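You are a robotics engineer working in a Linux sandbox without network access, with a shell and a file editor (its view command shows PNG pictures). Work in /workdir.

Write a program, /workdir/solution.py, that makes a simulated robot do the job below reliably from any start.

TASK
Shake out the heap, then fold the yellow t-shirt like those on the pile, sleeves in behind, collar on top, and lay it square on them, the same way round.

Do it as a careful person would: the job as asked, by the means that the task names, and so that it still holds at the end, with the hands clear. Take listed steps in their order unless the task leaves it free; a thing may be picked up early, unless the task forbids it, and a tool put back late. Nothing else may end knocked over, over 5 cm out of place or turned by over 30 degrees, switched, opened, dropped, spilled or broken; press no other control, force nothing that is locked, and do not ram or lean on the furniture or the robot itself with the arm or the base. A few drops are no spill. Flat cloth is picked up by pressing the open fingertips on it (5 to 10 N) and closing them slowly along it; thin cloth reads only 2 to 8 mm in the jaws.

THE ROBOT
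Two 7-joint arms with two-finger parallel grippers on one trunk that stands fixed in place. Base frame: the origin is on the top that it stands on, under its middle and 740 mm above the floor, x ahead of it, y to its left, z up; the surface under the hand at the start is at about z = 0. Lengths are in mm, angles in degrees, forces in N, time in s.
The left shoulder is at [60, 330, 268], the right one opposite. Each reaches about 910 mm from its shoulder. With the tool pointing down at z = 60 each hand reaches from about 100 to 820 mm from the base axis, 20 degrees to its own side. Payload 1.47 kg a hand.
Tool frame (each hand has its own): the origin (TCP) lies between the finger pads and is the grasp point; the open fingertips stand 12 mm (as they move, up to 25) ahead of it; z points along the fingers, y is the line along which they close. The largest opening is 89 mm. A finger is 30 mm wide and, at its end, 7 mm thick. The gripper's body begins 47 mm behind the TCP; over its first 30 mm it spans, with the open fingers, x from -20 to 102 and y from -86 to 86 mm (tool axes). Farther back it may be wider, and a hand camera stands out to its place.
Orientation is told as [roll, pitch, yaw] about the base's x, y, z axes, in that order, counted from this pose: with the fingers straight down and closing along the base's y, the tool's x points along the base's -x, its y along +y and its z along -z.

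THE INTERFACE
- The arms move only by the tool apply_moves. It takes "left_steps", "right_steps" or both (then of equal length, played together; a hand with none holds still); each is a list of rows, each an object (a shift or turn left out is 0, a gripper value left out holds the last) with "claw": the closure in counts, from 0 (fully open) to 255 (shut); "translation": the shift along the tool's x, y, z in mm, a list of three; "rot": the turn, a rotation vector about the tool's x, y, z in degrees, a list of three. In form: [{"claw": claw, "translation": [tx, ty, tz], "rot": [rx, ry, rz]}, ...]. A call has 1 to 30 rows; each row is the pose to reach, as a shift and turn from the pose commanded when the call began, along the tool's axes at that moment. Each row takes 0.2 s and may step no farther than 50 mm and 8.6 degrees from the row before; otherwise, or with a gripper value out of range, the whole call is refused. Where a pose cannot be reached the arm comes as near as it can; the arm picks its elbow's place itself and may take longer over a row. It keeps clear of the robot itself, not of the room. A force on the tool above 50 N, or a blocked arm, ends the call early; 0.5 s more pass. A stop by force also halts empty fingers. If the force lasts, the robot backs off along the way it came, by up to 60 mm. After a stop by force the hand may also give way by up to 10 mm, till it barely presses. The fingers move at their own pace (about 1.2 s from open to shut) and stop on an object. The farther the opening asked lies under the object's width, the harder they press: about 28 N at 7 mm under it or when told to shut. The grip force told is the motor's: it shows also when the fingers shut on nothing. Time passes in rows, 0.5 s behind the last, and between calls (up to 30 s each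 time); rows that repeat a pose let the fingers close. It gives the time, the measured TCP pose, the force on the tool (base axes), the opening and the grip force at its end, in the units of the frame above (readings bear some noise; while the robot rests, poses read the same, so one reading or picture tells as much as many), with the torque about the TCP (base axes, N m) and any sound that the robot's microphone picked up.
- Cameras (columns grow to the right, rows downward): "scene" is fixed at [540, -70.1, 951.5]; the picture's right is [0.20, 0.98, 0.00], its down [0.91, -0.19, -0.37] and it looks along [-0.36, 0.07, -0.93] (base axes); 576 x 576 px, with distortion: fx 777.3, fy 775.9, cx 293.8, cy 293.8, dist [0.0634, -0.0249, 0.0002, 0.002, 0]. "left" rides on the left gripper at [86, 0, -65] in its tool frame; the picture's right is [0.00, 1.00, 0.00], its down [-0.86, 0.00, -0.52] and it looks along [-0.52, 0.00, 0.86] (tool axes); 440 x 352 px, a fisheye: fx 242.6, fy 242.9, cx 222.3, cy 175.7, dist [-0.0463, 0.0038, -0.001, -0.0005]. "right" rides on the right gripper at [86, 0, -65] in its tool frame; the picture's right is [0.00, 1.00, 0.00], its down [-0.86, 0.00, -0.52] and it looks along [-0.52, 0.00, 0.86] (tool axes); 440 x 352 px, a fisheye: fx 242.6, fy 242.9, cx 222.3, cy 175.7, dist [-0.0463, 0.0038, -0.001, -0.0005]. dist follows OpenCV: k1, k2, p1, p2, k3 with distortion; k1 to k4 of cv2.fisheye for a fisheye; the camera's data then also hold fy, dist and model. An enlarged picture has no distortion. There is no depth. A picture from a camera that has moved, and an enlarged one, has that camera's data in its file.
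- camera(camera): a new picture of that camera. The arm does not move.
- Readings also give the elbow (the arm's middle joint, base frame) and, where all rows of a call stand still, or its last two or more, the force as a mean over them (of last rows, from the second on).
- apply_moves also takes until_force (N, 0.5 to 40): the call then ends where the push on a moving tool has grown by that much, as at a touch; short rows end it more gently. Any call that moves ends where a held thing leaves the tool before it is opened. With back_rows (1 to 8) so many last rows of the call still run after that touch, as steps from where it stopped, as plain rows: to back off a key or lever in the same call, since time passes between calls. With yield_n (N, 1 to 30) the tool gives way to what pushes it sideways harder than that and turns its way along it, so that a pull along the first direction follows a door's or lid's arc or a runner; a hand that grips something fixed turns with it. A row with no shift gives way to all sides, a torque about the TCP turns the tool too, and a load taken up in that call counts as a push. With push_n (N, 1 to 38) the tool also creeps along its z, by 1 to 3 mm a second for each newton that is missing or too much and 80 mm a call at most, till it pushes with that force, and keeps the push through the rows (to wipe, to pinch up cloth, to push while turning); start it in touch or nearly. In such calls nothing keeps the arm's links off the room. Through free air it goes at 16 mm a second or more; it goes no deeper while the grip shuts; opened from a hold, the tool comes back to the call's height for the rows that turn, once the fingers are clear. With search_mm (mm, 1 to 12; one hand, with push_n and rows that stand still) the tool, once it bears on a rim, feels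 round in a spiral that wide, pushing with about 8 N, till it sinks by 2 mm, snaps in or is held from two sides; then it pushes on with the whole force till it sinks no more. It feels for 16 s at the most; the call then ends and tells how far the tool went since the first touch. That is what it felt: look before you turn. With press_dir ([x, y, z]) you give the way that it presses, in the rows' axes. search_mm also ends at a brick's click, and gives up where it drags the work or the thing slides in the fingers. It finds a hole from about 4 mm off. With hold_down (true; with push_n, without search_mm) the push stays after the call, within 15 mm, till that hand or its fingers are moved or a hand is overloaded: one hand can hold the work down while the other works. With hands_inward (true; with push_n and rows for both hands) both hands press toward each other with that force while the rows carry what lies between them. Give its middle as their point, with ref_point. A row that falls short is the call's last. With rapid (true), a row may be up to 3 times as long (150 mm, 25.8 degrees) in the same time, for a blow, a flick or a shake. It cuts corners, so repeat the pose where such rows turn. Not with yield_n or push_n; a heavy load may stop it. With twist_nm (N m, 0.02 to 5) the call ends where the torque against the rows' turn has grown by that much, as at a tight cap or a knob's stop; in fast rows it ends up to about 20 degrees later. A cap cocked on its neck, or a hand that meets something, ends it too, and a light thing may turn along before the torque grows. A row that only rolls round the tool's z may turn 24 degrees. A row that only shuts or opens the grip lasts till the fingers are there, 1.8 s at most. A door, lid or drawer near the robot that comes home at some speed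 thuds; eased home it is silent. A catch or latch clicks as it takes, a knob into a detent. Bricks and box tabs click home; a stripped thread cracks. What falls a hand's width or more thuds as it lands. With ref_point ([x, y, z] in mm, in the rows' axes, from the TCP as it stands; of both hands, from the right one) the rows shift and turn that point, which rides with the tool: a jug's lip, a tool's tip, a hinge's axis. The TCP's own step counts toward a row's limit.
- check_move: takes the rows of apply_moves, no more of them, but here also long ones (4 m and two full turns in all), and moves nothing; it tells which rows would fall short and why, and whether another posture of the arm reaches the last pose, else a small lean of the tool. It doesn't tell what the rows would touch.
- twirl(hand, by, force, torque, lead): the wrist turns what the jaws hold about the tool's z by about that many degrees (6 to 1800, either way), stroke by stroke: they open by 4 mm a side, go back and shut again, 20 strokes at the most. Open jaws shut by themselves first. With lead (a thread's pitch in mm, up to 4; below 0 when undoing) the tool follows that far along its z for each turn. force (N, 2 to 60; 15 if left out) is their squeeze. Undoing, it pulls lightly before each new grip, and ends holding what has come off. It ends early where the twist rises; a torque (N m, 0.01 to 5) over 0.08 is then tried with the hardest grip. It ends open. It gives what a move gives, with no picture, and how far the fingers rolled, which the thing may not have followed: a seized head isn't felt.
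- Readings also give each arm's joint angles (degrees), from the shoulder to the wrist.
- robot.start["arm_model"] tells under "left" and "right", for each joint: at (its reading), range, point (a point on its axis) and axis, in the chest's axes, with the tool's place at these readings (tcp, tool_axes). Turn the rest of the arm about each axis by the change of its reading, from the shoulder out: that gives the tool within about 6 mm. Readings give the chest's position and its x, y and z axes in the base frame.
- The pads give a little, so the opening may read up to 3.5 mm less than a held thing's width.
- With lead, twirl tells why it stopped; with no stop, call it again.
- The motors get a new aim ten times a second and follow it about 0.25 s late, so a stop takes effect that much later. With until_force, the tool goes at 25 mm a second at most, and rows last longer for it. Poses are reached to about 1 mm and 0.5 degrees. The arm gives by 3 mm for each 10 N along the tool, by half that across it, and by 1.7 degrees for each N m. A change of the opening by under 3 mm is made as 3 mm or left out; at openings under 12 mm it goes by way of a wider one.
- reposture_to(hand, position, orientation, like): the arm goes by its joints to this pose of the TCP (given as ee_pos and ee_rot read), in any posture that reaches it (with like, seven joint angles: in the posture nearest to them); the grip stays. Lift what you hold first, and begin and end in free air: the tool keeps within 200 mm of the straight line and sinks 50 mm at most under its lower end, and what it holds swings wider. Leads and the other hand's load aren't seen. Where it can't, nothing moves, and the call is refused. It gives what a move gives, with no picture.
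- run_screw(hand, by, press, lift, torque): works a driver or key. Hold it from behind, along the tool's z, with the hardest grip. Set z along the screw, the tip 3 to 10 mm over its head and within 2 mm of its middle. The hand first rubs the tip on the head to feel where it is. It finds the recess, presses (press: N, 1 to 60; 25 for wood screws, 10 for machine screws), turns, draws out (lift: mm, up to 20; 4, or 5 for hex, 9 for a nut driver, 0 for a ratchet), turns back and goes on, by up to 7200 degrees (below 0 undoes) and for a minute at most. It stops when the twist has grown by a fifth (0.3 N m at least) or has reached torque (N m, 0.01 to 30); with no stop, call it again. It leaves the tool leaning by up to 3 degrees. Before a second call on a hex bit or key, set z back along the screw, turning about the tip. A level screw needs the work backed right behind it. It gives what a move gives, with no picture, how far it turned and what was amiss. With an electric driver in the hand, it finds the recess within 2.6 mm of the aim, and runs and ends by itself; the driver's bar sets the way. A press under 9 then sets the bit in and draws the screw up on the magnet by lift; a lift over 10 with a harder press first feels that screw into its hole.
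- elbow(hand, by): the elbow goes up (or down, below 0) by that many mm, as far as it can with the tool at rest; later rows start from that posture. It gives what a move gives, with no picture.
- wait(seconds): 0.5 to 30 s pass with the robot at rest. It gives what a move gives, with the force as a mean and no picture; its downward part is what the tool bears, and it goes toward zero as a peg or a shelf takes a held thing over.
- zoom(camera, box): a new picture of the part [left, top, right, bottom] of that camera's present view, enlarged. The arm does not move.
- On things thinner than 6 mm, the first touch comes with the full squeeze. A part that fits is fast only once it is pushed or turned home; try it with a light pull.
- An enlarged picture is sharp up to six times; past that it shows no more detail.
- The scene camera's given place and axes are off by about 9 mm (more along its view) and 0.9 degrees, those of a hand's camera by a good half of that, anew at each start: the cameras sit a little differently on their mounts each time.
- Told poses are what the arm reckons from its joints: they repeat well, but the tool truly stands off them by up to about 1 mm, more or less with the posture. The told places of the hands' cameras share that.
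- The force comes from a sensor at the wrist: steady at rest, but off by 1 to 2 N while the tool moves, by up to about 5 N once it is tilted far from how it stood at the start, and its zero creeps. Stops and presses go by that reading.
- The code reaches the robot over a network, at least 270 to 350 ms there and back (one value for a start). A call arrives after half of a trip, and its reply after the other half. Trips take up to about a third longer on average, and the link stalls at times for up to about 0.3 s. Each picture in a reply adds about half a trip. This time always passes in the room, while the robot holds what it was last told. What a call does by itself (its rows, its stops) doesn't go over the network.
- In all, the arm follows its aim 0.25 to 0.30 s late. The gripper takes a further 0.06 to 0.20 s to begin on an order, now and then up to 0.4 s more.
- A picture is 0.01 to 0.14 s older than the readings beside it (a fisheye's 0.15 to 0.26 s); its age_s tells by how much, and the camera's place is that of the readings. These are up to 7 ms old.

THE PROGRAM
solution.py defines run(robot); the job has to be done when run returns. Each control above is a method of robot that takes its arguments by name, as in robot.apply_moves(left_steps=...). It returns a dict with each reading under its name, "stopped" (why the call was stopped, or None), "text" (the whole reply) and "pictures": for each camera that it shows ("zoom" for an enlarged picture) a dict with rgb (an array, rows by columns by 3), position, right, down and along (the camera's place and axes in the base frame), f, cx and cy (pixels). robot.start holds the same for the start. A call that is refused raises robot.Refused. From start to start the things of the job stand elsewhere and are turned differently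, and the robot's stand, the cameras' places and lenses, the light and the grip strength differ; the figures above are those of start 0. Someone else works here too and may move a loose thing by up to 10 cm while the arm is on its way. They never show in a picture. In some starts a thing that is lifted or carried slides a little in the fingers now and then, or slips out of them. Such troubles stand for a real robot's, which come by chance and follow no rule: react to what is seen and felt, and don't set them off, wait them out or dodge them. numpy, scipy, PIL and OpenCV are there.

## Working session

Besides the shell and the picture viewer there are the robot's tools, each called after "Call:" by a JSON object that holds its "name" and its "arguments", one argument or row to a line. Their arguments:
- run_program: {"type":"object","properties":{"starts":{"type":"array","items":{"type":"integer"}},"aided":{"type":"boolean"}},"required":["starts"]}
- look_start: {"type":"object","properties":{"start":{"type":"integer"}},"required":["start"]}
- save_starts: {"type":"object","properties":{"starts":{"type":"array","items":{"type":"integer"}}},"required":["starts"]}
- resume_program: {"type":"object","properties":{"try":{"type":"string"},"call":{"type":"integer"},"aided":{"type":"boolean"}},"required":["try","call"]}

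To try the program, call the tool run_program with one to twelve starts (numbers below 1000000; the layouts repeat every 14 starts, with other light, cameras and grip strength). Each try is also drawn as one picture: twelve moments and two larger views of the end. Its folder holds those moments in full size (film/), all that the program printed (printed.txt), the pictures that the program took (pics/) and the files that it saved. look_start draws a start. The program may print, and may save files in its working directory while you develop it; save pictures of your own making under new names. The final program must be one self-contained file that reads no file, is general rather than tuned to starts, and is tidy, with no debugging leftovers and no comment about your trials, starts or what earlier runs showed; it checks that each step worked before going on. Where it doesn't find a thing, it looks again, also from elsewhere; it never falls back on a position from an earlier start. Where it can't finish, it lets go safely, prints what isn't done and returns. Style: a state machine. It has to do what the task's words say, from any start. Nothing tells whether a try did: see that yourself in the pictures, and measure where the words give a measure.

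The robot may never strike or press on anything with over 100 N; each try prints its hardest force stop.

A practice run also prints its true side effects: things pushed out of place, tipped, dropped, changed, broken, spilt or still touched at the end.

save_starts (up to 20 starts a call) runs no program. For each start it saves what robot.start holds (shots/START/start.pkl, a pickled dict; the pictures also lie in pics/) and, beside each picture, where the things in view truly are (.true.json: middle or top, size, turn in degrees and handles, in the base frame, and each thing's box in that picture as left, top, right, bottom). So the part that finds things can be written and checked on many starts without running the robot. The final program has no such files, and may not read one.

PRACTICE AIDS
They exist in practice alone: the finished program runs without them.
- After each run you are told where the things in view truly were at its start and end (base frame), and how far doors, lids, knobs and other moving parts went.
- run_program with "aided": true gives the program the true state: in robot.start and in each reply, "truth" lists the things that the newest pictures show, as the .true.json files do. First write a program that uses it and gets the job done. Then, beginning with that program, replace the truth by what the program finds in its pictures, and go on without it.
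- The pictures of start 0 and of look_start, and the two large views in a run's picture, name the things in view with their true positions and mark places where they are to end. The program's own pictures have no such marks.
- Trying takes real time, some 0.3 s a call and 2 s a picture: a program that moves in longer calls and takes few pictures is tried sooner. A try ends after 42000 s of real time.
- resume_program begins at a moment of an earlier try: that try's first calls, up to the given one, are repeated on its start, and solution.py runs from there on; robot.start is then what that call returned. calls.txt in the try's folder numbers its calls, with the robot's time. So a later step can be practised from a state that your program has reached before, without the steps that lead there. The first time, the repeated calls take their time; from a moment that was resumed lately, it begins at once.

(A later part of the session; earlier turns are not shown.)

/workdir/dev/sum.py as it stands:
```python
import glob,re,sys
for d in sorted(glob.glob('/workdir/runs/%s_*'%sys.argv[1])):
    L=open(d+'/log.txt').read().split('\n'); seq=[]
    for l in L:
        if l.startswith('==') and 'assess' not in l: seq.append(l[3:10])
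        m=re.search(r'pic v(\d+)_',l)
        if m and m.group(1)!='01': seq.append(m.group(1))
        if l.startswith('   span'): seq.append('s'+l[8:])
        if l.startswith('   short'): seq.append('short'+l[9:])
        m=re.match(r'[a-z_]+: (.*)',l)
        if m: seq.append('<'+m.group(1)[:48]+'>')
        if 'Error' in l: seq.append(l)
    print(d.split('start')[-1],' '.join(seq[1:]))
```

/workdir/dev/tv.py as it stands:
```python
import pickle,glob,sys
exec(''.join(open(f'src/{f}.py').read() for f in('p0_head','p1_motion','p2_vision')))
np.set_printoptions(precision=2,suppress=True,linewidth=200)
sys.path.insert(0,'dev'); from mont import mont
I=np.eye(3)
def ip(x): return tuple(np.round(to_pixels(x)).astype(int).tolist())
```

```bash
cd /workdir; cat src/p1_motion.py
```

```text
# ---------------------------------------------------------------------------------------------
# Arms: a model that foresees postures and clearances, and the moves built on it.
# A pose is [x, y, z, lean x, lean y, yaw]: where the fingertips are and which way they point.

TOOL_DOWN = np.diag([-1.0, 1.0, -1.0])
FINGER = 25.0           # fingertips ahead of the TCP
FINGER_CORNER = 11.0    # half the width of a fingertip
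ELBOW_RANGE = (42, 178)
WANTED_GAP = 22.0
WALL = 680.0            # free room behind the table's far edge
MOST_ROWS = 30
HAND_BALLS = np.array([  # x, y, z from the fingertips in tool axes, and radius
    [0, 0, -272, 48], [0, 0, -210, 42], [0, 0, -155, 42], [0, 28, -112, 38], [0, -28, -112, 38],
    [88, 0, -97, 24], [52, 0, -125, 14], [0, 44, -62, 24], [0, -44, -62, 24], [0, 0, -24, 26]], float)
BALL_RADII = np.r_[82, 82, 74, 74, 55, 55, 56, 56, 50, 48, 48, 48, 48, HAND_BALLS[:, 3]]
STAND, UPPER_ARM, WRIST, HAND = 4, 6, 10, 13    # where these parts end or begin among the balls
MAST_BALLS = np.array([[0, 0, 15, 56], [8, 0, 62, 46]]
                      + [[-5 - 0.07 * h, 0, 100 + h, 30] for h in range(0, 650, 50)], float)
LEAN_GRID = np.array([(a, b) for a in range(-32, 33, 8) for b in range(-32, 33, 8)
                      if np.hypot(a, b) <= 34], float)
MOST_LEAN = 66.0
PILE_TOP = 40.0


def tool_axes(poses):
    poses = np.atleast_2d(poses)
    zero = np.zeros(len(poses))
    lean = Rotation.from_rotvec(np.c_[poses[:, 4], -poses[:, 3], zero], degrees=True)
    yaw = Rotation.from_rotvec(np.c_[zero, zero, poses[:, 5]], degrees=True)
    return (lean * yaw).as_matrix() @ TOOL_DOWN


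def tcp_of(pose):
    """The TCP that brings the lowest corner of the fingertips to the pose's height."""
    axes = tool_axes(pose)[0]
    return pose[:3] - FINGER * axes[:, 2] + [0, 0, FINGER_CORNER * abs(axes[2, 0])]


def gaps(centres, radii, other_centres, other_radii):
    """Smallest gap between each set of balls and each of the other sets."""
    a = centres.reshape(-1, 3).astype(np.float32)
    b = other_centres.reshape(-1, 3).astype(np.float32)
    square = (a * a).sum(1)[:, None] + (b * b).sum(1) - 2 * a @ b.T
    apart = np.sqrt(np.maximum(square, 0)).reshape(len(centres), len(radii), len(other_centres), -1)
    return ((apart - other_radii.astype(np.float32)).min(3) - radii[:, None]).min(1)


class Arm:
    """Kinematics of one arm, for many postures at once."""

    def __init__(self, model, chest, frame):
        self.zero = np.array(model["at"], float)
        self.limits = np.array(model["range"], float)
        self.limits[3] = ELBOW_RANGE
        self.points = (np.array(model["point"]) + chest) @ frame.T
        self.axes = np.array([unit(a) for a in model["axis"]]) @ frame.T
        self.tool = frame @ np.array(model["tool_axes"]).T
        self.tip = frame @ (np.array(model["tcp"]) + chest) + FINGER * self.tool[:, 2]
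        self.skews = np.array([np.cross(np.eye(3), a) for a in self.axes])
        self.shoulder = self.points[0]

    def chain(self, joints):
        turn = np.radians(joints - self.zero)[:, :, None, None]
        steps = np.eye(3) + np.sin(turn) * self.skews + (1 - np.cos(turn)) * (self.skews @ self.skews)
        rot = np.broadcast_to(np.eye(3), (len(joints), 3, 3))
        place, last = np.zeros((len(joints), 3)), np.zeros(3)
        points, axes = [], []
        for i in range(7):
            place = place + rot @ (self.points[i] - last)
            last = self.points[i]
            points.append(place)
            axes.append(rot @ self.axes[i])
            rot = rot @ steps[:, i]
        return np.stack(points, 1), np.stack(axes, 1), place + rot @ (self.tip - last), rot @ self.tool

    def follow(self, joints, start, goals, pieces=4):
        """The postures in which straight moves to the goal poses end, and by how far they miss."""
        joints = np.tile(joints, (len(goals), 1))
        for share in [*np.linspace(0, 1, pieces + 1)[1:], 1, 1]:
            poses = start + share * (goals - start)
            points, axes, tip, tool = self.chain(joints)
            twist = np.cross(tool, tool_axes(poses), axis=1).sum(2) / 2
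            error = np.c_[(poses[:, :3] - tip) / 300, twist]
            jacobian = np.concatenate([np.cross(axes, tip[:, None] - points) / 300, axes], 2)
            gram = jacobian.transpose(0, 2, 1) @ jacobian + 2e-3 * np.eye(6)
            joints = joints + np.degrees(jacobian @ np.linalg.solve(gram, error[..., None]))[..., 0]
        return joints, 300 * np.linalg.norm(error, axis=1)

    def upright(self, pose):
        """The posture with the elbow on top that reaches a pose."""
        azimuth = bearing(pose[:2] - self.shoulder[:2])
        joints = np.array([0.0, 0, 0, 110, 0, 70, 0])
        joints[0] = self.axes[0, 2] * (azimuth - bearing(self.chain(joints[None])[2][0] - self.shoulder))
        seed = np.r_[self.chain(joints[None])[2][0], 0, 0, azimuth + 180]
        return self.follow(joints, seed, pose[None], 12)[0][0]

    def easy_lean(self, xy):
        """The hand leans to reach far out, and the other way to work close to its own stand."""
        out = np.asarray(xy) - self.shoulder[:2]
        return unit(out) * np.interp(np.linalg.norm(out), [90, 230, 620, 905], [-45, 0, 0, 58])

    def balls(self, joints):
        points, axes, tip, tool = self.chain(joints)
        shoulder, bend, elbow, wrist = (points[:, i] for i in (0, 2, 3, 4))
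        forearm = ((wrist - elbow) * axes[:, 4]).sum(1)[:, None] * axes[:, 4]
        arm = [shoulder * [1, 1, 0.2], shoulder * [1, 1, 0.55],
               shoulder + 48 * axes[:, 1], shoulder - 48 * axes[:, 1],
               0.62 * shoulder + 0.38 * bend, 0.3 * shoulder + 0.7 * bend,
               elbow + 35 * axes[:, 3], elbow - 35 * axes[:, 3],
               wrist - 0.75 * forearm, wrist - 0.5 * forearm, wrist - 0.25 * forearm,
               wrist + 28 * axes[:, 5], wrist - 28 * axes[:, 5]]
        hand = tip[:, None] + HAND_BALLS[:, :3] @ tool.transpose(0, 2, 1)
        return np.concatenate([np.stack(arm, 1), hand], 1)


@dataclass
class Aim:
    """Where one hand is to go. The lean is only a wish; without one the hand keeps its lean."""
    xy: object
    z: float
    yaw: float
    lean: object = (0, 0)
    level: bool = False     # both fingertips have to stay equally high


@dataclass
class Leg:
    """A straight stretch of motion of one or both hands."""
    aims: dict = field(default_factory=dict)
    jaws: dict = field(default_factory=dict)    # openings
    pace: float = 46                            # mm a row
    rest: int = 0                               # rows to stay at the end


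@dataclass
class Plan:
    poses: dict
    joints: dict
    stations: list = field(default_factory=list)    # (leg, the poses along it)
    cost: float = 0.0
    worst: float = np.inf                           # least clearance, or less if out of reach
    safe: bool = True


class Arms:
    """Plans and plays the moves of both arms."""

    def __init__(self, robot):
        self.robot = robot
        self.reading = robot.start
        self.jaws = {hand: 89.0 for hand in HANDS}
        self.set_room(0.0, None, None)

    def set_room(self, angle, edge, pile):
        """Turn the frame to the table; its far edge and the pile bound the free room."""
        start = self.robot.start
        self.frame = Rotation.from_euler("z", -angle, degrees=True).as_matrix()
        self.arm = {h: Arm(start["arm_model"][h], np.array(start["chest position"]), self.frame)
                    for h in HANDS}
        self.mast = MAST_BALLS[:, :3] @ self.frame.T
        self.edge, self.pile = edge, pile
        self.pose = {h: self.measured(h) for h in HANDS}

    def joints(self, hand):
        return np.array(self.reading[hand + "_joint angles"], float)

    def opening(self, hand):
        return self.reading[hand + "_opening"]

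    def measured(self, hand, yaw_near=None):
        rot = Rotation.from_euler("xyz", self.reading[hand + "_ee_rot"], degrees=True).as_matrix()
        axes = self.frame @ rot @ TOOL_DOWN
        tip = self.frame @ self.reading[hand + "_ee_pos"] + FINGER * axes[:, 2]
        tip[2] -= FINGER_CORNER * abs(axes[2, 0])
        lean = unit(axes[:2, 2]) * np.degrees(np.arctan2(np.hypot(*axes[:2, 2]), -axes[2, 2]))
        spin = TOOL_DOWN @ tool_axes(np.r_[tip, lean, 0])[0].T @ axes @ TOOL_DOWN
        if yaw_near is None:
            yaw_near = self.easy_yaw(hand, tip) + SIDE[hand] * self.joints(hand)[6]
        return np.r_[tip, lean, nearest(bearing(spin[:, 0]), yaw_near)]

    def easy_yaw(self, hand, xy):
        """The yaw at which the wrist is in the middle of its range."""
        return bearing(np.asarray(xy)[:2] - self.arm[hand].shoulder[:2]) + 180

    def yaws(self, hand, xy, closing):
        """The two yaws at which the fingers close along a direction."""
        first = nearest(bearing(closing) - 90, self.easy_yaw(hand, xy), 180)
        return first, nearest(first + 180, self.easy_yaw(hand, xy))

    def room_gap(self, balls):
        """Clearance of each posture from the table, the things on it, the wall and its own stand."""
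        moving, radii = balls[:, STAND:], BALL_RADII[STAND:]
        gap = gaps(moving, radii, self.mast[None], MAST_BALLS[:, 3])[:, 0]
        own = np.linalg.norm(balls[:, WRIST:, None] - balls[:, None, :STAND], axis=3)
        gap = np.minimum(gap, (own - BALL_RADII[WRIST:, None] - BALL_RADII[:STAND]).min((1, 2)))
        own = np.linalg.norm(balls[:, HAND:, None] - balls[:, None, STAND:UPPER_ARM], axis=3)
        gap = np.minimum(gap, (own - BALL_RADII[HAND:, None] - BALL_RADII[STAND:UPPER_ARM]).min((1, 2)) + 8)
        above = moving[..., 2] - radii
        gap = np.minimum(gap, above[:, :-1].min(1) + 8)
        if self.pile is not None:
            beyond = self.pile.centre[1] - moving[..., 1] + radii
            behind = moving[..., 0] - radii - (self.edge - WALL)
            low = np.maximum(150 - beyond, above - 120)
            tall = np.maximum(380 - beyond, above - 500)
            back = np.maximum.reduce([200 - beyond, above - 320, behind - 280])
            pile = 3 * np.maximum(self.pile.outside(moving[..., :2]) - radii - 6, above - PILE_TOP + 14)
            gap = np.minimum(gap, np.minimum.reduce([behind, low, tall, back, pile]).min(1))
        return gap

    def _choices(self, hand, plan, aim):
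        """Candidate poses for a hand's next station with their postures, balls, costs and margins."""
        arm, pose, joints = self.arm[hand], plan.poses[hand], plan.joints[hand]
        if aim is None:
            return pose[None], joints[None], arm.balls(joints[None]), np.zeros(1), np.full(1, np.inf)
        if aim.lean is None:
            leans = wish = pose[None, 3:5]
        elif aim.level:
            wish = aim.lean
            leans = np.arange(-56, 57, 4.0)[:, None] * heading(aim.yaw)
        else:
            wish = aim.lean
            leans = LEAN_GRID + wish
            leans = leans[np.linalg.norm(leans, axis=1) < MOST_LEAN]
        goals = np.array([[*aim.xy, aim.z, *lean, aim.yaw] for lean in leans])
        postures, miss = arm.follow(joints, pose, goals)
        balls = arm.balls(postures)
        slack = np.minimum(postures - arm.limits[:, 0], arm.limits[:, 1] - postures).min(1)
        margin = np.minimum.reduce([self.room_gap(balls), 4 * slack, 30 - 5 * miss])
        cost = (((leans - wish) / 20) ** 2 + ((leans - pose[3:5]) / 30) ** 2).sum(1)
        cost += (((postures - joints) / 80) ** 2).sum(1) + (np.maximum(WANTED_GAP - margin, 0) / 7) ** 2
        return goals, postures, balls, cost, margin

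    def clearance(self):
        balls = [self.arm[h].balls(self.joints(h)[None]) for h in HANDS]
        return min(gaps(balls[0], BALL_RADII, balls[1], BALL_RADII)[0, 0], *(self.room_gap(b)[0] for b in balls))

    def plan(self, legs, least=-9):
        """Choose the leans along some legs so that the arms reach and stay clear."""
        plan = Plan(dict(self.pose), {h: self.joints(h) for h in HANDS})
        least = min(least, self.clearance() - 3)
        for leg in legs:
            start = dict(plan.poses)
            shifts = {h: np.r_[a.xy, a.z, a.yaw] - start[h][[0, 1, 2, 5]] for h, a in leg.aims.items()}
            pieces = max([1] + [round(np.linalg.norm(s * [1, 1, 1, 2]) / 100) for s in shifts.values()])
            poses = []
            for share in np.arange(1, pieces + 1) / pieces:
                aims = {}
                for h, a in leg.aims.items():
                    x, y, z, yaw = start[h][[0, 1, 2, 5]] + share * shifts[h]
                    lean = None if a.lean is None else self.arm[h].easy_lean((x, y)) + a.lean
                    aims[h] = Aim((x, y), z, yaw, lean, a.level and share == 1)
                left, right = (self._choices(h, plan, aims.get(h)) for h in HANDS)
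                between = gaps(left[2], BALL_RADII, right[2], BALL_RADII)
                cost = left[3][:, None] + right[3] + (np.maximum(WANTED_GAP - between, 0) / 7) ** 2
                i, j = np.unravel_index(cost.argmin(), cost.shape)
                plan.poses = {"left": left[0][i], "right": right[0][j]}
                plan.joints = {"left": left[1][i], "right": right[1][j]}
                plan.cost += cost[i, j]
                plan.worst = min(plan.worst, between[i, j], left[4][i], right[4][j])
                if plan.worst < least:
                    plan.safe = False
                    return plan
                poses.append(plan.poses)
            plan.stations.append((leg, poses))
        return plan

    def best(self, options, legs_of, least=-5):
        """The option whose legs are the easiest for the arms, or None if none is safe."""
        plans = [self.plan(legs_of(option), least) for option in options]
        costs = [(plan.cost, i) for i, plan in enumerate(plans) if plan.safe]
        return options[min(costs)[1]] if costs else None

    def move(self, legs, **stops):
        plan = self.plan(legs)
        if not plan.safe:
            raise Setback("a move is out of reach or too tight")
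        hands = [h for h in HANDS if any(h in leg.aims or h in leg.jaws for leg in legs)]
        rows, last = [], self.pose
        turn_limit = 22 if stops.get("rapid") else 7.8
        for leg, stations in plan.stations:
            line = [last] + stations
            lengths = [max(max(np.linalg.norm(tcp_of(b[h]) - tcp_of(a[h])) / leg.pace,
                               np.linalg.norm(b[h][3:] - a[h][3:]) / turn_limit, 1e-3) for h in hands)
                       for a, b in zip(line, stations)]
            marks = np.r_[0, np.cumsum(lengths)]
            count = max(1, int(np.ceil(marks[-1] - 0.01)))
            for mark in np.r_[np.linspace(0, marks[-1], count + 1)[1:], [marks[-1]] * leg.rest]:
                poses = {h: np.array([np.interp(mark, marks, values)
                                      for values in zip(*(p[h] for p in line))]) for h in hands}
                rows.append((poses, leg.jaws))
            last = stations[-1]
        size = int(np.ceil(len(rows) / np.ceil(len(rows) / MOST_ROWS)))
        for first in range(0, len(rows), size):
            if self._play(rows[first:first + size], stops):
                return True
        return False

    def _play(self, rows, stops):
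        """Send one call's rows; tells whether it ended at the force asked for."""
        steps = {}
        for hand in rows[0][0]:
            axes, tcp = tool_axes(self.pose[hand])[0], tcp_of(self.pose[hand])
            steps[hand + "_steps"] = []
            for poses, jaws in rows:
                turn = Rotation.from_matrix(axes.T @ tool_axes(poses[hand])[0])
                row = {"translation": (axes.T @ (tcp_of(poses[hand]) - tcp)).tolist(),
                       "rot": turn.as_rotvec(degrees=True).tolist()}
                if hand in jaws:
                    self.jaws[hand] = jaws[hand]
                    row["claw"] = int(round(np.interp(jaws[hand], [0, 8.1, 88.8], [255, 230, 0])))
                steps[hand + "_steps"].append(row)
        self.reading = self.robot.apply_moves(**steps, **stops)
        stopped, short = self.reading["stopped"], False
        for hand, goal in rows[-1][0].items():
            pose = self.measured(hand, goal[5])
            missed = np.linalg.norm((pose - goal) * [1, 1, 0.4, 2, 2, 2]) > 10
            self.pose[hand] = self.measured(hand) if missed else pose if stopped else goal
            short |= missed
        if stopped and "until_force" in stops and "left the tool" not in stopped:
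            return True
        if stopped or short:
            raise Setback(stopped or "an arm fell short")
        return False

    def swing_gap(self, hand, posture, other_posture):
        """The least clearance while an arm goes to a posture by its joints."""
        way = self.arm[hand].balls(np.linspace(self.joints(hand), posture, 12))
        other = self.arm[OTHER[hand]].balls(other_posture[None])
        return min(gaps(way, BALL_RADII, other, BALL_RADII)[1:].min(), self.room_gap(way)[1:].min() + 10)

    def settle(self, hand, pose):
        """Bring an empty hand to a pose by its joints, with the elbow on top, unless it stands so."""
        posture = self.arm[hand].upright(pose)
        if np.abs(posture - self.joints(hand)).max() < 12:
            return True
        if self.swing_gap(hand, posture, self.joints(OTHER[hand])) < 0:
            return False
        rot = Rotation.from_matrix(self.frame.T @ tool_axes(pose)[0] @ TOOL_DOWN)
        try:
            self.reading = self.robot.reposture_to(
                hand=hand, position=(self.frame.T @ tcp_of(pose)).tolist(),
                orientation=rot.as_euler("xyz", degrees=True).tolist(), like=posture.tolist())
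        except self.robot.Refused:
            return False
        self.pose[hand] = self.measured(hand)
        return not self.reading["stopped"]
```

```bash
cd /workdir; cat src/p2_vision.py
```

```text
# ---------------------------------------------------------------------------------------------
# Seeing: pictures are redrawn as maps of a level plane, and shapes are measured on these.

MAP_CORNER = np.array([660.0, 560.0])   # x and y of a map's first pixel
MAP_SIZE = (960, 540)
PIXEL = 1.5


def to_pixels(xy):
    return ((MAP_CORNER - np.asarray(xy)) / PIXEL)[..., ::-1]


def to_plane(pixels):
    return MAP_CORNER - np.asarray(pixels, float)[..., ::-1] * PIXEL


def disc(radius):
    size = 2 * int(radius / PIXEL) + 1
    return cv2.getStructuringElement(cv2.MORPH_ELLIPSE, (size, size))


def plane_to_picture(picture, frame, height):
    """The homography from a map's pixels to those of an enlarged picture."""
    axes = np.array([picture["right"], picture["down"], picture["along"]]) @ frame.T
    lens = np.array([[picture["f"], 0, picture["cx"]], [0, picture["f"], picture["cy"]], [0, 0, 1]])
    corner = np.r_[MAP_CORNER, height] - frame @ picture["position"]
    return lens @ axes @ np.c_[[0, -PIXEL, 0], [-PIXEL, 0, 0], corner]


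def remounted(picture, error):
    """A picture's camera data set right by the turn and shift of the camera on its mount."""
    axes = np.array([picture["right"], picture["down"], picture["along"]])
    right, down, along = Rotation.from_rotvec(error[:3], degrees=True).as_matrix() @ axes
    return {**picture, "right": right, "down": down, "along": along,
            "position": picture["position"] + error[3:] @ axes}


class View:
    """An enlarged picture as a map of the plane at some height."""

    def __init__(self, picture, frame, height):
        self.rgb = cv2.warpPerspective(
            np.ascontiguousarray(picture["rgb"]), plane_to_picture(picture, frame, height), MAP_SIZE,
            flags=cv2.INTER_LINEAR | cv2.WARP_INVERSE_MAP)
        self.hue, self.colour, self.light = cv2.split(
            cv2.cvtColor(cv2.GaussianBlur(self.rgb, (3, 3), 0), cv2.COLOR_RGB2HSV))

    def tinted(self, low, high, colour):
        hue = (self.hue.astype(int) - low) % 180 <= high - low
        return (hue & (self.colour > colour) & (self.light > 22)).astype(np.uint8)

    def shapes(self, mask):
        mask = cv2.morphologyEx(mask, cv2.MORPH_CLOSE, disc(3))
        mask = cv2.morphologyEx(mask, cv2.MORPH_OPEN, disc(3))
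        contours = cv2.findContours(mask, cv2.RETR_EXTERNAL, cv2.CHAIN_APPROX_NONE)[0]
        contours = [c for c in contours if cv2.contourArea(c) * PIXEL ** 2 > 6000]
        return sorted((Shape(c) for c in contours), key=lambda s: -s.area)

    def shirt(self):
        return next(iter(self.shapes(self.tinted(11, 32, 135))), None)

    def pile(self):
        """The red shape that is most like a folded shirt."""
        for shape in self.shapes(self.tinted(-12, 9, 105)):
            if 170 < shape.size.min() and shape.size.max() < 300 and shape.fill > 0.8:
                return shape
        return None

    def print_area(self, shape):
        """How much of the red print on the shirt's front shows within a shape."""
        return float((self.tinted(-12, 9, 105) & cv2.erode(shape.mask, disc(9))).sum()) * PIXEL ** 2

    def collar_way(self, shape):
        """The way from a folded shirt's middle to the side with the collar's seams, and how clearly."""
        light = np.log(self.light + 8.0)
        seams = np.maximum(cv2.GaussianBlur(light, (0, 0), 4) - cv2.GaussianBlur(light, (0, 0), 1.2), 0)
        inner = np.argwhere(cv2.erode(shape.mask, disc(16)))
        offsets, values = to_plane(inner[:, ::-1]) - shape.centre, seams[tuple(inner.T)]
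        ways = [heading(shape.angle + turn) for turn in (0, 90, 180, 270)]
        scores = [np.mean(values[(offsets @ w > 35) & (np.abs(offsets @ leftward(w)) < 45)] ** 2) for w in ways]
        order = np.argsort(scores)
        return ways[order[-1]], scores[order[-1]] / scores[order[-2]]


def far_edge(views):
    """Bearing and distance of the line at which the blue top ends over the green floor."""
    points, normals = [], []
    for view in views:
        blue = cv2.GaussianBlur(view.tinted(88, 125, 35).astype(np.float32), (0, 0), 2.5)
        green = cv2.GaussianBlur(view.tinted(36, 87, 35).astype(np.float32), (0, 0), 2.5)
        at = np.nonzero((np.abs(blue - green) < 0.25) & (blue + green > 0.7))
        points.append(to_plane(np.c_[at[1], at[0]]))
        normals.append(np.stack([slope[at] for slope in np.gradient(blue - green)], 1))
    points, normals = np.vstack(points), np.vstack(normals)
    normals /= np.linalg.norm(normals, axis=1, keepdims=True) + 1e-9
    best = np.zeros(len(points), bool)
    for angle in np.arange(-65, 65.5, 1.0):
        distance = points @ heading(angle)
        facing = (normals @ heading(angle) > 0.9) & (distance > 250)
        if facing.any():
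            counts = np.convolve(np.bincount((distance[facing] / 4).astype(int)), np.ones(3), "same")
            on_line = facing & (np.abs(distance - 4 * counts.argmax() - 2) < 6)
            best = on_line if on_line.sum() > best.sum() else best
    if best.sum() < 150:
        return None
    dx, dy, x, y = cv2.fitLine(points[best].astype(np.float32), cv2.DIST_HUBER, 0, 0.01, 0.01).ravel()
    angle = nearest(bearing((dx, dy)) - 90, 0, 180)
    return angle, float(np.array([x, y]) @ heading(angle))


def mount_errors(shots, frame, edge):
    """How each hand's camera sits on its mount: the errors with which all maps of the table agree."""
    spread = np.array([0.6, 0.6, 0.6, 4.0, 4.0, 4.0])
    ahead = to_plane(np.c_[np.zeros(MAP_SIZE[1]), np.arange(MAP_SIZE[1])])[:, :1]
    errors = {hand: np.zeros(6) for hand in HANDS}

    def marks(picture, blur):
        """Where the top is blue and where it bears light lines, and where it is bare enough to tell."""
        view = View(picture, frame, 0)
        blue, green = view.tinted(86, 115, 45), view.tinted(36, 85, 30)
        blue &= view.light > 0.6 * np.median(view.light[blue > 0])
        bare = cv2.erode(cv2.morphologyEx(blue | green, cv2.MORPH_CLOSE, disc(3)), disc(6))
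        bare = (bare * (ahead > 75) * (ahead < edge + 40)).astype(np.float32)
        light = np.log(view.light + np.float32(8))
        lines = np.clip(8 * (light - cv2.medianBlur(light, 5)), 0, 1) * (ahead < edge - 12)
        layers = np.dstack([blue * bare, lines * bare, bare]).astype(np.float32)
        layers = cv2.GaussianBlur(layers, (0, 0), blur / PIXEL)
        return layers[..., :2] / (layers[..., 2:] + 1e-4), layers[..., 2] > 0.7

    for blur in (14, 14, 8, 8, 4, 4, 2.5, 2.5, 2.5):
        step = max(2, int(blur / PIXEL / 1.5))
        rows, columns = np.mgrid[0:MAP_SIZE[1]:step, 0:MAP_SIZE[0]:step]
        pixels = np.stack([columns, rows], -1).astype(float)
        maps = []
        for hand, raw in shots:
            picture = remounted(raw, errors[hand])
            values, seen = marks(picture, blur)
            down, across = (slope[::step, ::step] for slope in np.gradient(values, axis=(0, 1)))
            back = np.linalg.inv(plane_to_picture(picture, frame, 0))
            change = np.zeros(rows.shape + (2, 12), np.float32)
            for k, nudge in enumerate(np.diag(spread)):
                moved = back @ plane_to_picture(remounted(raw, errors[hand] + nudge), frame, 0)
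                flow = cv2.perspectiveTransform(pixels, moved) - pixels
                change[..., 6 * HANDS.index(hand) + k] = across * flow[..., :1] + down * flow[..., 1:]
            maps.append((values[::step, ::step], seen[::step, ::step], change))
        slopes, misfits = [], []
        for (values, seen, change), (values2, seen2, change2) in itertools.combinations(maps, 2):
            both = seen & seen2
            slopes.append((change[both] - change2[both]).reshape(-1, 12))
            misfits.append((values[both] - values2[both]).ravel())
        slopes, misfits = np.vstack(slopes), np.concatenate(misfits)
        weighted = slopes.T * (4 / (1 + (misfits / 0.25) ** 2))
        now = np.concatenate([errors[hand] / spread for hand in HANDS])
        now -= np.linalg.solve(weighted @ slopes + np.eye(12), weighted @ misfits + now)
        errors = {"left": now[:6] * spread, "right": now[6:] * spread}
    return errors


@dataclass
class Tip:
    index: int      # of its point in the outline
    xy: object
    way: object     # where it points
    cover: float    # the cloth's share of a disc round it


@dataclass
class Edge:
    left: Tip       # as seen from inside the shape
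    right: Tip
    out: object
    span: float
    dent: float
    bulge: float


@dataclass
class Neck:
    xy: object
    up: object
    misfit: float


class Shape:
    """The outline of a piece of cloth."""

    def __init__(self, contour):
        self.mask = cv2.drawContours(np.zeros(MAP_SIZE[::-1], np.uint8), [contour], -1, 1, -1)
        self.pixels = contour[:, 0]
        self.points = to_plane(self.pixels)
        self.area = cv2.contourArea(contour) * PIXEL ** 2
        centre, size, self.angle = cv2.minAreaRect(self.points.astype(np.float32))
        self.centre, self.size = np.array(centre), np.array(size)
        self.fill = self.area / self.size.prod()

    def outside(self, xy):
        """How far points lie outside the rectangle round the shape."""
        axes = np.array([heading(self.angle), heading(self.angle + 90)])
        return (np.abs((xy - self.centre) @ axes.T) - self.size / 2).max(-1)

    def tips(self, radius=50):
        """The corners and points that stand out, the sharpest first."""
        kernel = disc(radius).astype(np.float32)
        cover = cv2.filter2D(self.mask.astype(np.float32), -1, kernel / kernel.sum())
        cover = cover[self.pixels[:, 1], self.pixels[:, 0]]
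        cloth = to_plane(np.argwhere(self.mask)[:, ::-1])
        tips = []
        for i in np.argsort(cover):
            if cover[i] > 0.42:
                break
            if all(np.linalg.norm(self.points[i] - tip.xy) > radius for tip in tips):
                near = cloth[np.linalg.norm(cloth - self.points[i], axis=1) < radius]
                tips.append(Tip(i, self.points[i], unit(self.points[i] - near.mean(0)), cover[i]))
        return tips

    def end(self, way):
        """The tip that lies farthest one way."""
        index = np.argmax(self.points @ way)
        xy = self.points[index]
        near = self.points[np.linalg.norm(self.points - xy, axis=1) < 50]
        return Tip(index, xy, unit(xy - near.mean(0)), 0.0)

    def reach(self, way, across):
        """How far the outline goes one way, at some offsets to the left of that way."""
        depth, offset = self.points @ way, self.points @ leftward(way)
        return np.array([depth[np.abs(offset - a) < 2].max(initial=-1e4) for a in np.atleast_1d(across)])

    def side(self, way, start, end):
        """The straight line fitted to the outline's side that faces one way, between two points."""
        across = np.linspace(start @ leftward(way), end @ leftward(way), 24)
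        depth = self.reach(way, across)
        slope, level = np.polyfit(across, depth, 1)
        normal = unit(way - slope * leftward(way))
        return Line(normal, level * (normal @ way), np.abs(depth - slope * across - level).max())

    def fold(self, way):
        """Of a packet whose collar lies one way: the fold, the sides left and right of that way, its length."""
        depth, left = self.points @ way, leftward(way)
        fold = self.side(-way, self.centre - 70 * left, self.centre + 70 * left)
        sides = [self.side(out, way * (depth.min() + 20), way * (depth.min() + 140)) for out in (left, -left)]
        return fold, sides, -float(fold.beyond(self.points).min())

    def neck(self, up, across, half):
        """The axis about which the collar and shoulders mirror each other, near some offset."""
        steps = np.arange(0, half, 3.0)
        for _ in range(2):
            offsets = across + np.arange(-60 - half, 60 + half, 1.5)
            depth = self.reach(up, offsets)
            fits = []
            for centre in across + np.arange(-60, 60, 1.5):
                left, right = (np.interp(centre + side * steps, offsets, depth) for side in (1, -1))
                slope = (left - right) @ steps / (2 * steps @ steps)
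                misfit = np.abs(left - right - 2 * slope * steps).mean() - 0.1 * np.std(left + right)
                fits.append((misfit if min(left.min(), right.min()) > -1e3 else np.inf, centre, slope, left[0]))
            misfit, centre, slope, level = min(fits)
            xy = up * level + leftward(up) * centre
            up = unit(up - slope * leftward(up))
            across = xy @ leftward(up)
        return Neck(xy, up, misfit)

    def edges(self):
        """Each two tips, with the way that the outline between them faces and how far it strays."""
        tips = sorted(self.tips(), key=lambda tip: tip.index)
        for a, b in itertools.permutations(tips, 2):
            part = np.roll(self.points, -a.index, 0)[:(b.index - a.index) % len(self.points) + 1]
            out = -leftward(unit(b.xy - a.xy))
            stray = (part - a.xy) @ out
            yield Edge(b, a, out, np.linalg.norm(b.xy - a.xy), -stray.min(), stray.max())

    def hem(self, width):
        """The straight edge of about this length that has a square corner at each end."""
        def square(tip, way):
            return 0.19 < tip.cover < 0.34 and tip.way @ unit(way) > 0.9

        found = [e for e in self.edges() if abs(e.span / width - 1) < 0.12 and max(e.dent, e.bulge) < 22
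                 and square(e.left, e.out + leftward(e.out)) and square(e.right, e.out - leftward(e.out))]
        return min(found, key=lambda e: max(e.dent, e.bulge) + 100 * abs(e.span / width - 1), default=None)

    def free_edges(self):
        """The edges away from the robot whose ends may be two neighbouring corners, the likeliest first."""
        found = [e for e in self.edges() if 195 < e.span < 500 and e.out[0] > -0.4 and e.dent < 45 and e.bulge < 90]
        return sorted(found, key=lambda e: e.left.cover + e.right.cover + (4 * e.dent + e.bulge - e.span) / 1000)


@dataclass
class Line:
    normal: object
    level: float
    rough: float = 0.0      # the outline's largest distance from it

    def shifted(self, by):
        return Line(self.normal, self.level + by)

    def beyond(self, xy):
        return np.asarray(xy) @ self.normal - self.level

    def meet(self, other):
        return np.linalg.solve([self.normal, other.normal], [self.level, other.level])


class Crosswise:
    """A shirt that lies along the table's edge with its hem to the right and a straight near side."""

    def __init__(self, shape, folded_width):
        low, high = shape.points[:, 1].min(), shape.points[:, 1].max()
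        self.near = shape.side(np.array([-1.0, 0]), np.array([0, low + 50]), np.array([0, high - 80]))
        self.out = -self.near.normal
        self.axis = leftward(self.out)
        first, last = (shape.points @ self.axis).min(), (shape.points @ self.axis).max()
        self.far = shape.side(self.out, self.axis * (first + 45), self.axis * (first + 220))
        self.width = -float(self.far.beyond(self.near.meet(Line(self.axis, first + 140))))
        base = -self.near.level
        self.hem = shape.side(-self.axis, self.out * (base + 25), self.out * (base + self.width - 25))
        self.length = last + self.hem.meet(self.near.shifted(-self.width / 2)) @ -self.axis
        self.top = last
        neck = shape.neck(self.axis, self.near.level - folded_width / 2, 75)
        self.collar = -float(self.near.beyond(neck.xy)) if neck.misfit < 0 else np.inf    # from the near side
        self.skew = max(abs(bearing([line.normal @ way, line.normal @ leftward(way)]))
                        for line, way in ((self.far, self.out), (self.hem, -self.axis)))
        self.rough = max(self.near.rough, self.far.rough, self.hem.rough)
```

```bash
cd /workdir; python3 dev/sum.py 014; cat dev/views.py; ls runs/014_*/v*take_sleeve.pkl | wc -l; python3 dev/views.py 5 380 $(for d in runs/014_*; do ls $d/v*take_sleeve.pkl 2>/dev/null | head -2; done)
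```

```text
112 02 spread 03 shake_o s338 04 take_ed shake_o s388 05 take_ed shake_o s329 take_sl 06 <the collar is not seen> let_go 07 take_ed shake_o s363 08 take_ed shake_o s334 take_sl 09 <the collar is not seen> let_go 10 take_ed spread 11 shake_o s455 12
113 02 spread 03 shake_o s416 04 take_ed shake_o s310 take_sl 05 <no sleeve is seen> let_go 06 take_ed shake_o s299 take_sl 07 <the collar is not seen> let_go 08 take_ed shake_o s297 take_sl 09 lay_and s302 <the left hand holds no cloth> let_go 10 spread 11 shake_o s465 12
114 02 spread 03 shake_o s350 04 take_ed shake_o s313 take_sl 05 <the collar is not seen> let_go 06 take_ed shake_o s402 07 take_ed shake_o s324 take_sl 08 lay_and s399 09 turn_ov <the left hand holds no cloth> let_go 10 turn_ov <the left hand holds no cloth> let_go 11 turn_ov <the left hand holds no cloth> let_go 12 spread <[179.2, -152.3, 182.9]> <[0.9, 8.6, 138.3]> <[-0.1, 0.1, -0.3]> <[0.0, -0.02, 0.0]> <49.9> <0.1> <[77.9, 265.1, 558.0]> <an arm fell short> let_go 13
115 02 spread 03 shake_o s324 04 take_ed shake_o s318 take_sl 05 06 07 <the sleeve cannot be pinched> let_go 08 take_ed shake_o s299 take_sl 09 <no sleeve is seen> let_go 10 take_ed shake_o s313 11 take_ed shake_o s305 take_sl 12 lay_and s321 13
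116 02 spread 03 shake_o s346 04 take_ed shake_o s291 take_sl 05 lay_and s353 06 turn_ov lay_and s335 07 turn_ov lay_and s380 08 fold_fa 09 fold_in <[158.5, 260.5, 63.9]> <[-27.4, -17.5, -170.0]> <[0.0, -0.1, 0.0]> <[0.02, 0.04, 0.02]> <40.3> <0.0> <[14.1, 378.1, 558.0]> <stopped in row 28 (left hand): the arm was block> let_go 10 take_ed shake_o s165 11
118 02 spread 03 shake_o s327 04 take_ed shake_o s322 take_sl 05 <the collar is not seen> let_go 06 take_ed spread 07 shake_o s427 08 take_ed shake_o s308 take_sl 09 lay_and s365 10 turn_ov lay_and s331 11
119 02 spread 03 shake_o s309 take_sl <a move is out of reach or too tight> let_go 04 take_ed shake_o s359 05 take_ed shake_o s310 take_sl 06 lay_and s326 07 take_ed <stopped in row 14 (right hand): the force on the> let_go 08 spread 09 shake_o s362 10
120 02 spread 03 shake_o s430 04 take_ed shake_o s229 05 take_ed shake_o s523 06 take_ed shake_o s484 07 take_ed shake_o s326 take_sl 08 <the collar is not seen> let_go 09 take_ed shake_o s475 10
122 02 spread 03 shake_o s343 04 take_ed shake_o s304 take_sl 05 lay_and s364 06 fold_fa 07 take_ed shake_o s428 08 take_ed <stopped in row 13 (right hand): the force on the> let_go <an arm fell short>
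123 02 spread 03 shake_o s353 04 take_ed shake_o s421 05 take_ed shake_o s331 take_sl 06 <the collar is not seen> let_go 07 take_ed shake_o s315 take_sl 08 <the collar is not seen> let_go 09 take_ed shake_o s321 take_sl 10 lay_and s355 11
124 02 spread 03 shake_o s339 04 take_ed shake_o s319 take_sl 05 lay_and s394 06 fold_fa 07 fold_in 08 carry 09 10 short20 inspect 11
125 02 spread 03 shake_o s345 04 take_ed shake_o s325 take_sl 05 lay_and s359 06 take_ed shake_o s332 07 take_ed shake_o s379 take_sl 08 <the collar is not seen> let_go 09 take_ed shake_o s219 10 take_ed shake_o s365 11
"python3 dev/views.py COLS W files... : top-down maps of saved views"
exec(open('/workdir/dev/tv.py').read())
def topview(f,h=None,box=(560,20,330,-400)):
    d=pickle.load(open(f,'rb')); h=h or (50 if 'inspect' in f else 4)
    v=View(d['pic'],d['frame'],h); im=v.rgb.copy()
    T=d['truth'].get('yellow t-shirt')
    if T:
        for k,c in enumerate(T['own_corners']): cv2.circle(im,ip((d['frame']@c)[:2]),4,[(255,0,0),(255,0,255),(0,255,255),(0,0,255)][k],-1)
        cv2.circle(im,ip((d['frame']@T['neck'])[:2]),4,(255,255,255),-1)
    a=ip((box[0],box[2])); b=ip((box[1],box[3])); return im[a[1]:b[1],a[0]:b[0]]
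if __name__=='__main__':
    fs=sys.argv[3:]
    mont([topview(f) for f in fs],[f.split('start')[-1].replace('.pkl','') for f in fs],int(sys.argv[1]),int(sys.argv[2]))
24
```

View /tmp/m0.png

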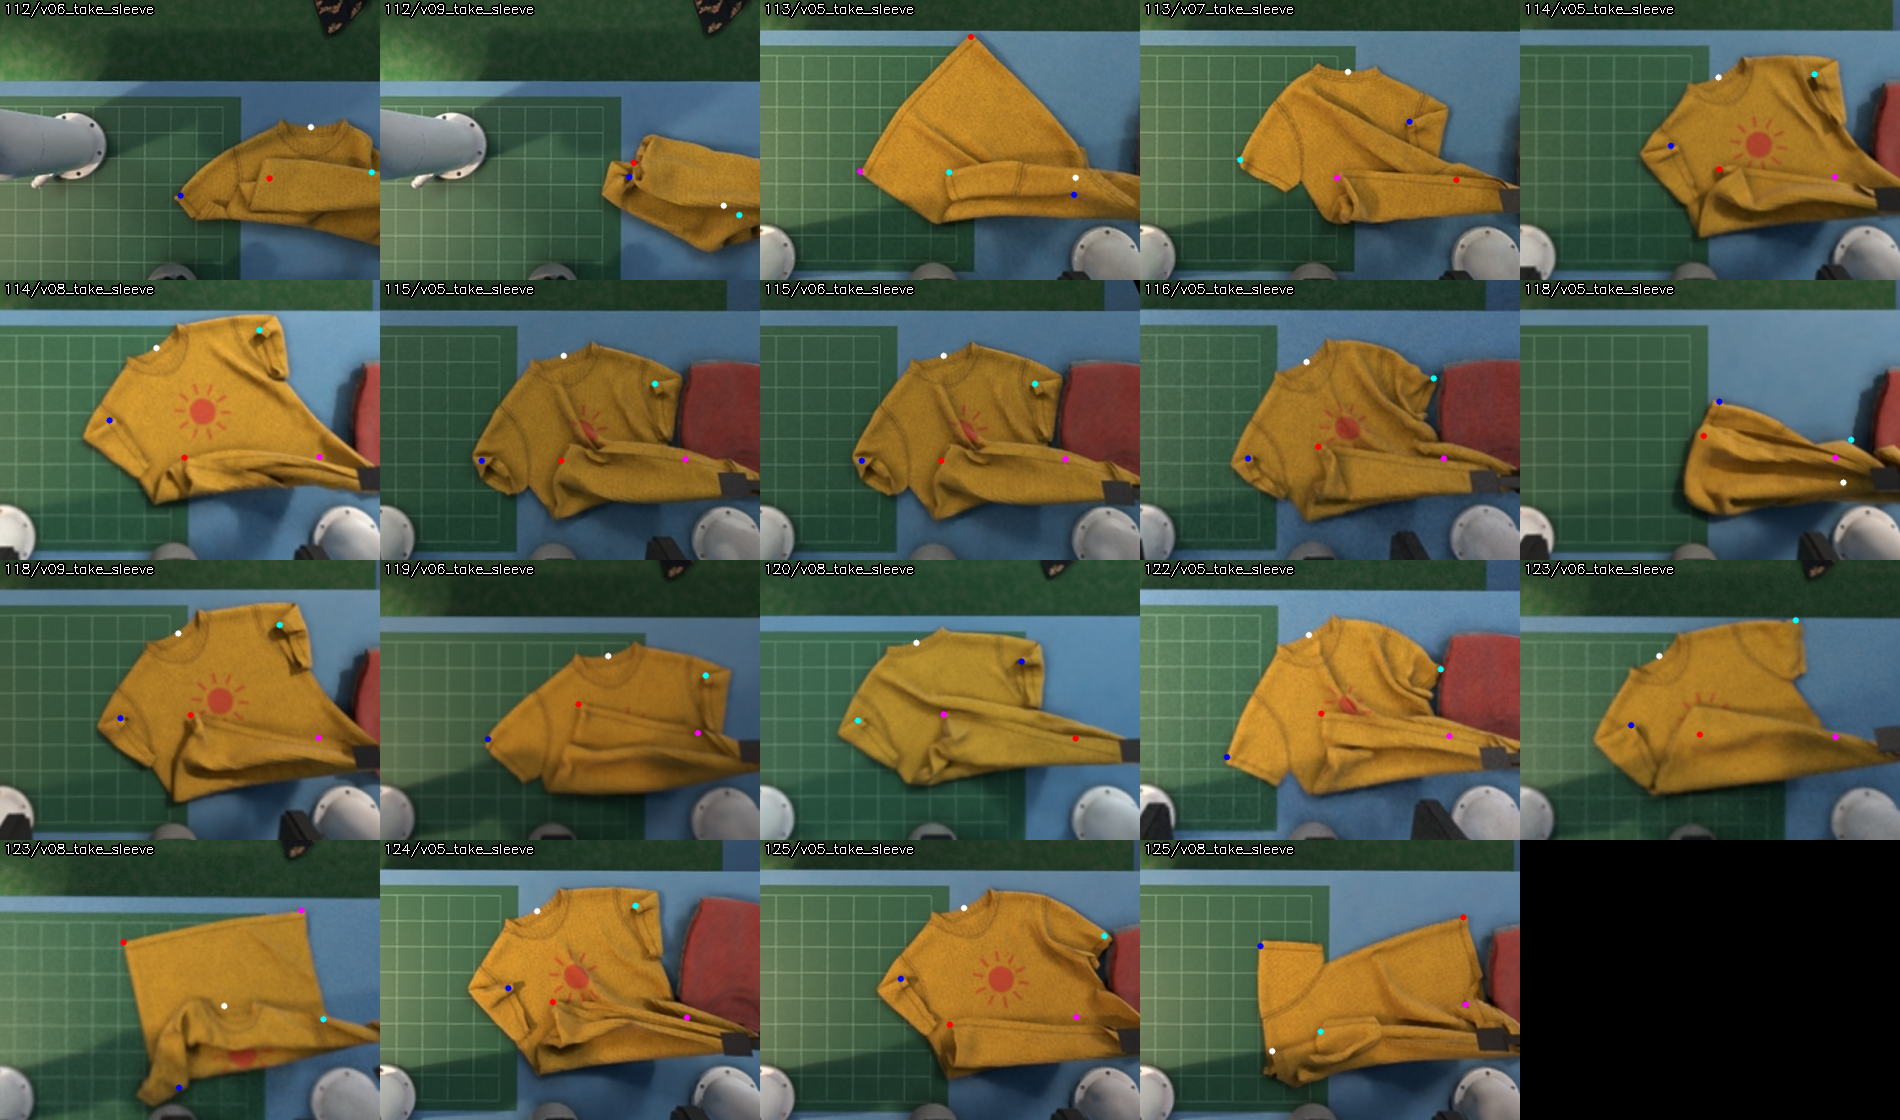

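```bash
cd /workdir; cat > dev/after.py <<'E'
"python3 dev/after.py RUN state : the views that follow a state"
import sys,glob,re
for d in sorted(glob.glob(f'/workdir/runs/{sys.argv[1]}_*')):
    want=False
    for l in open(d+'/log.txt'):
        if l.startswith('== '+sys.argv[2]): want=True
        if l.startswith('== let_go'): want=False
        m=re.search(r'pic (v\d+_\w+)',l)
        if m and want and m.group(1).split('_',1)[1] in ('assess','inspect'): print(d+'/'+m.group(1)+'.pkl'); want=False
E
grep -h "cross w" runs/014_*/log.txt; python3 dev/views.py 5 380 $(python3 dev/after.py 014 lay_and) $(python3 dev/after.py 011 lay_and)
```

```text
   cross w 282 len 466 skew 6.5 rough 6/1/2 near 161 ang -4.6 collar 124
   cross w 278 len 466 skew 8.2 rough 6/2/3 near 165 ang -5.4 collar 124
   cross w 276 len 467 skew 9.1 rough 5/3/3 near 166 ang -5.7 collar 124
   cross w 270 len 397 skew 8.6 rough 3/34/8 near 166 ang 6.8 collar 137
   cross w 243 len 441 skew 4.1 rough 5/2/1 near 147 ang 10.4 collar inf
   cross w 285 len 479 skew 4.0 rough 7/1/2 near 149 ang 3.2 collar inf
   cross w 288 len 479 skew 4.7 rough 5/1/3 near 149 ang 3.6 collar 77
   cross w 192 len 485 skew 4.7 rough 4/1/4 near 150 ang 4.8 collar 74
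   cross w 206 len 245 skew 3.3 rough 2/5/1 near 131 ang 4.5 collar 88
   cross w 270 len 433 skew 10.3 rough 6/11/11 near 149 ang 2.9 collar inf
   cross w 277 len 448 skew 2.7 rough 6/1/4 near 144 ang 0.4 collar 95
   cross w 224 len 432 skew 7.2 rough 2/1/4 near 116 ang 3.2 collar inf
   cross w 254 len 449 skew 2.0 rough 5/1/3 near 146 ang 10.1 collar 78
   cross w 175 len 447 skew 10.3 rough 6/10/2 near 147 ang 9.9 collar inf
   cross w 230 len 439 skew 14.8 rough 5/8/12 near 102 ang 1.1 collar inf
   cross w 274 len 468 skew 1.3 rough 3/1/4 near 153 ang 0.6 collar 79
   cross w 198 len 470 skew 5.4 rough 5/4/6 near 154 ang 1.1 collar 78
   cross w 251 len 434 skew 25.6 rough 4/33/2 near 162 ang 2.4 collar 127Traceback (most recent call last):
  File "/workdir/dev/after.py", line 5, in <module>
    for l in open(d+'/log.txt'):
             ~~~~^^^^^^^^^^^^^^
FileNotFoundError: [Errno 2] No such file or directory: '/workdir/runs/011_start100/log.txt'
```

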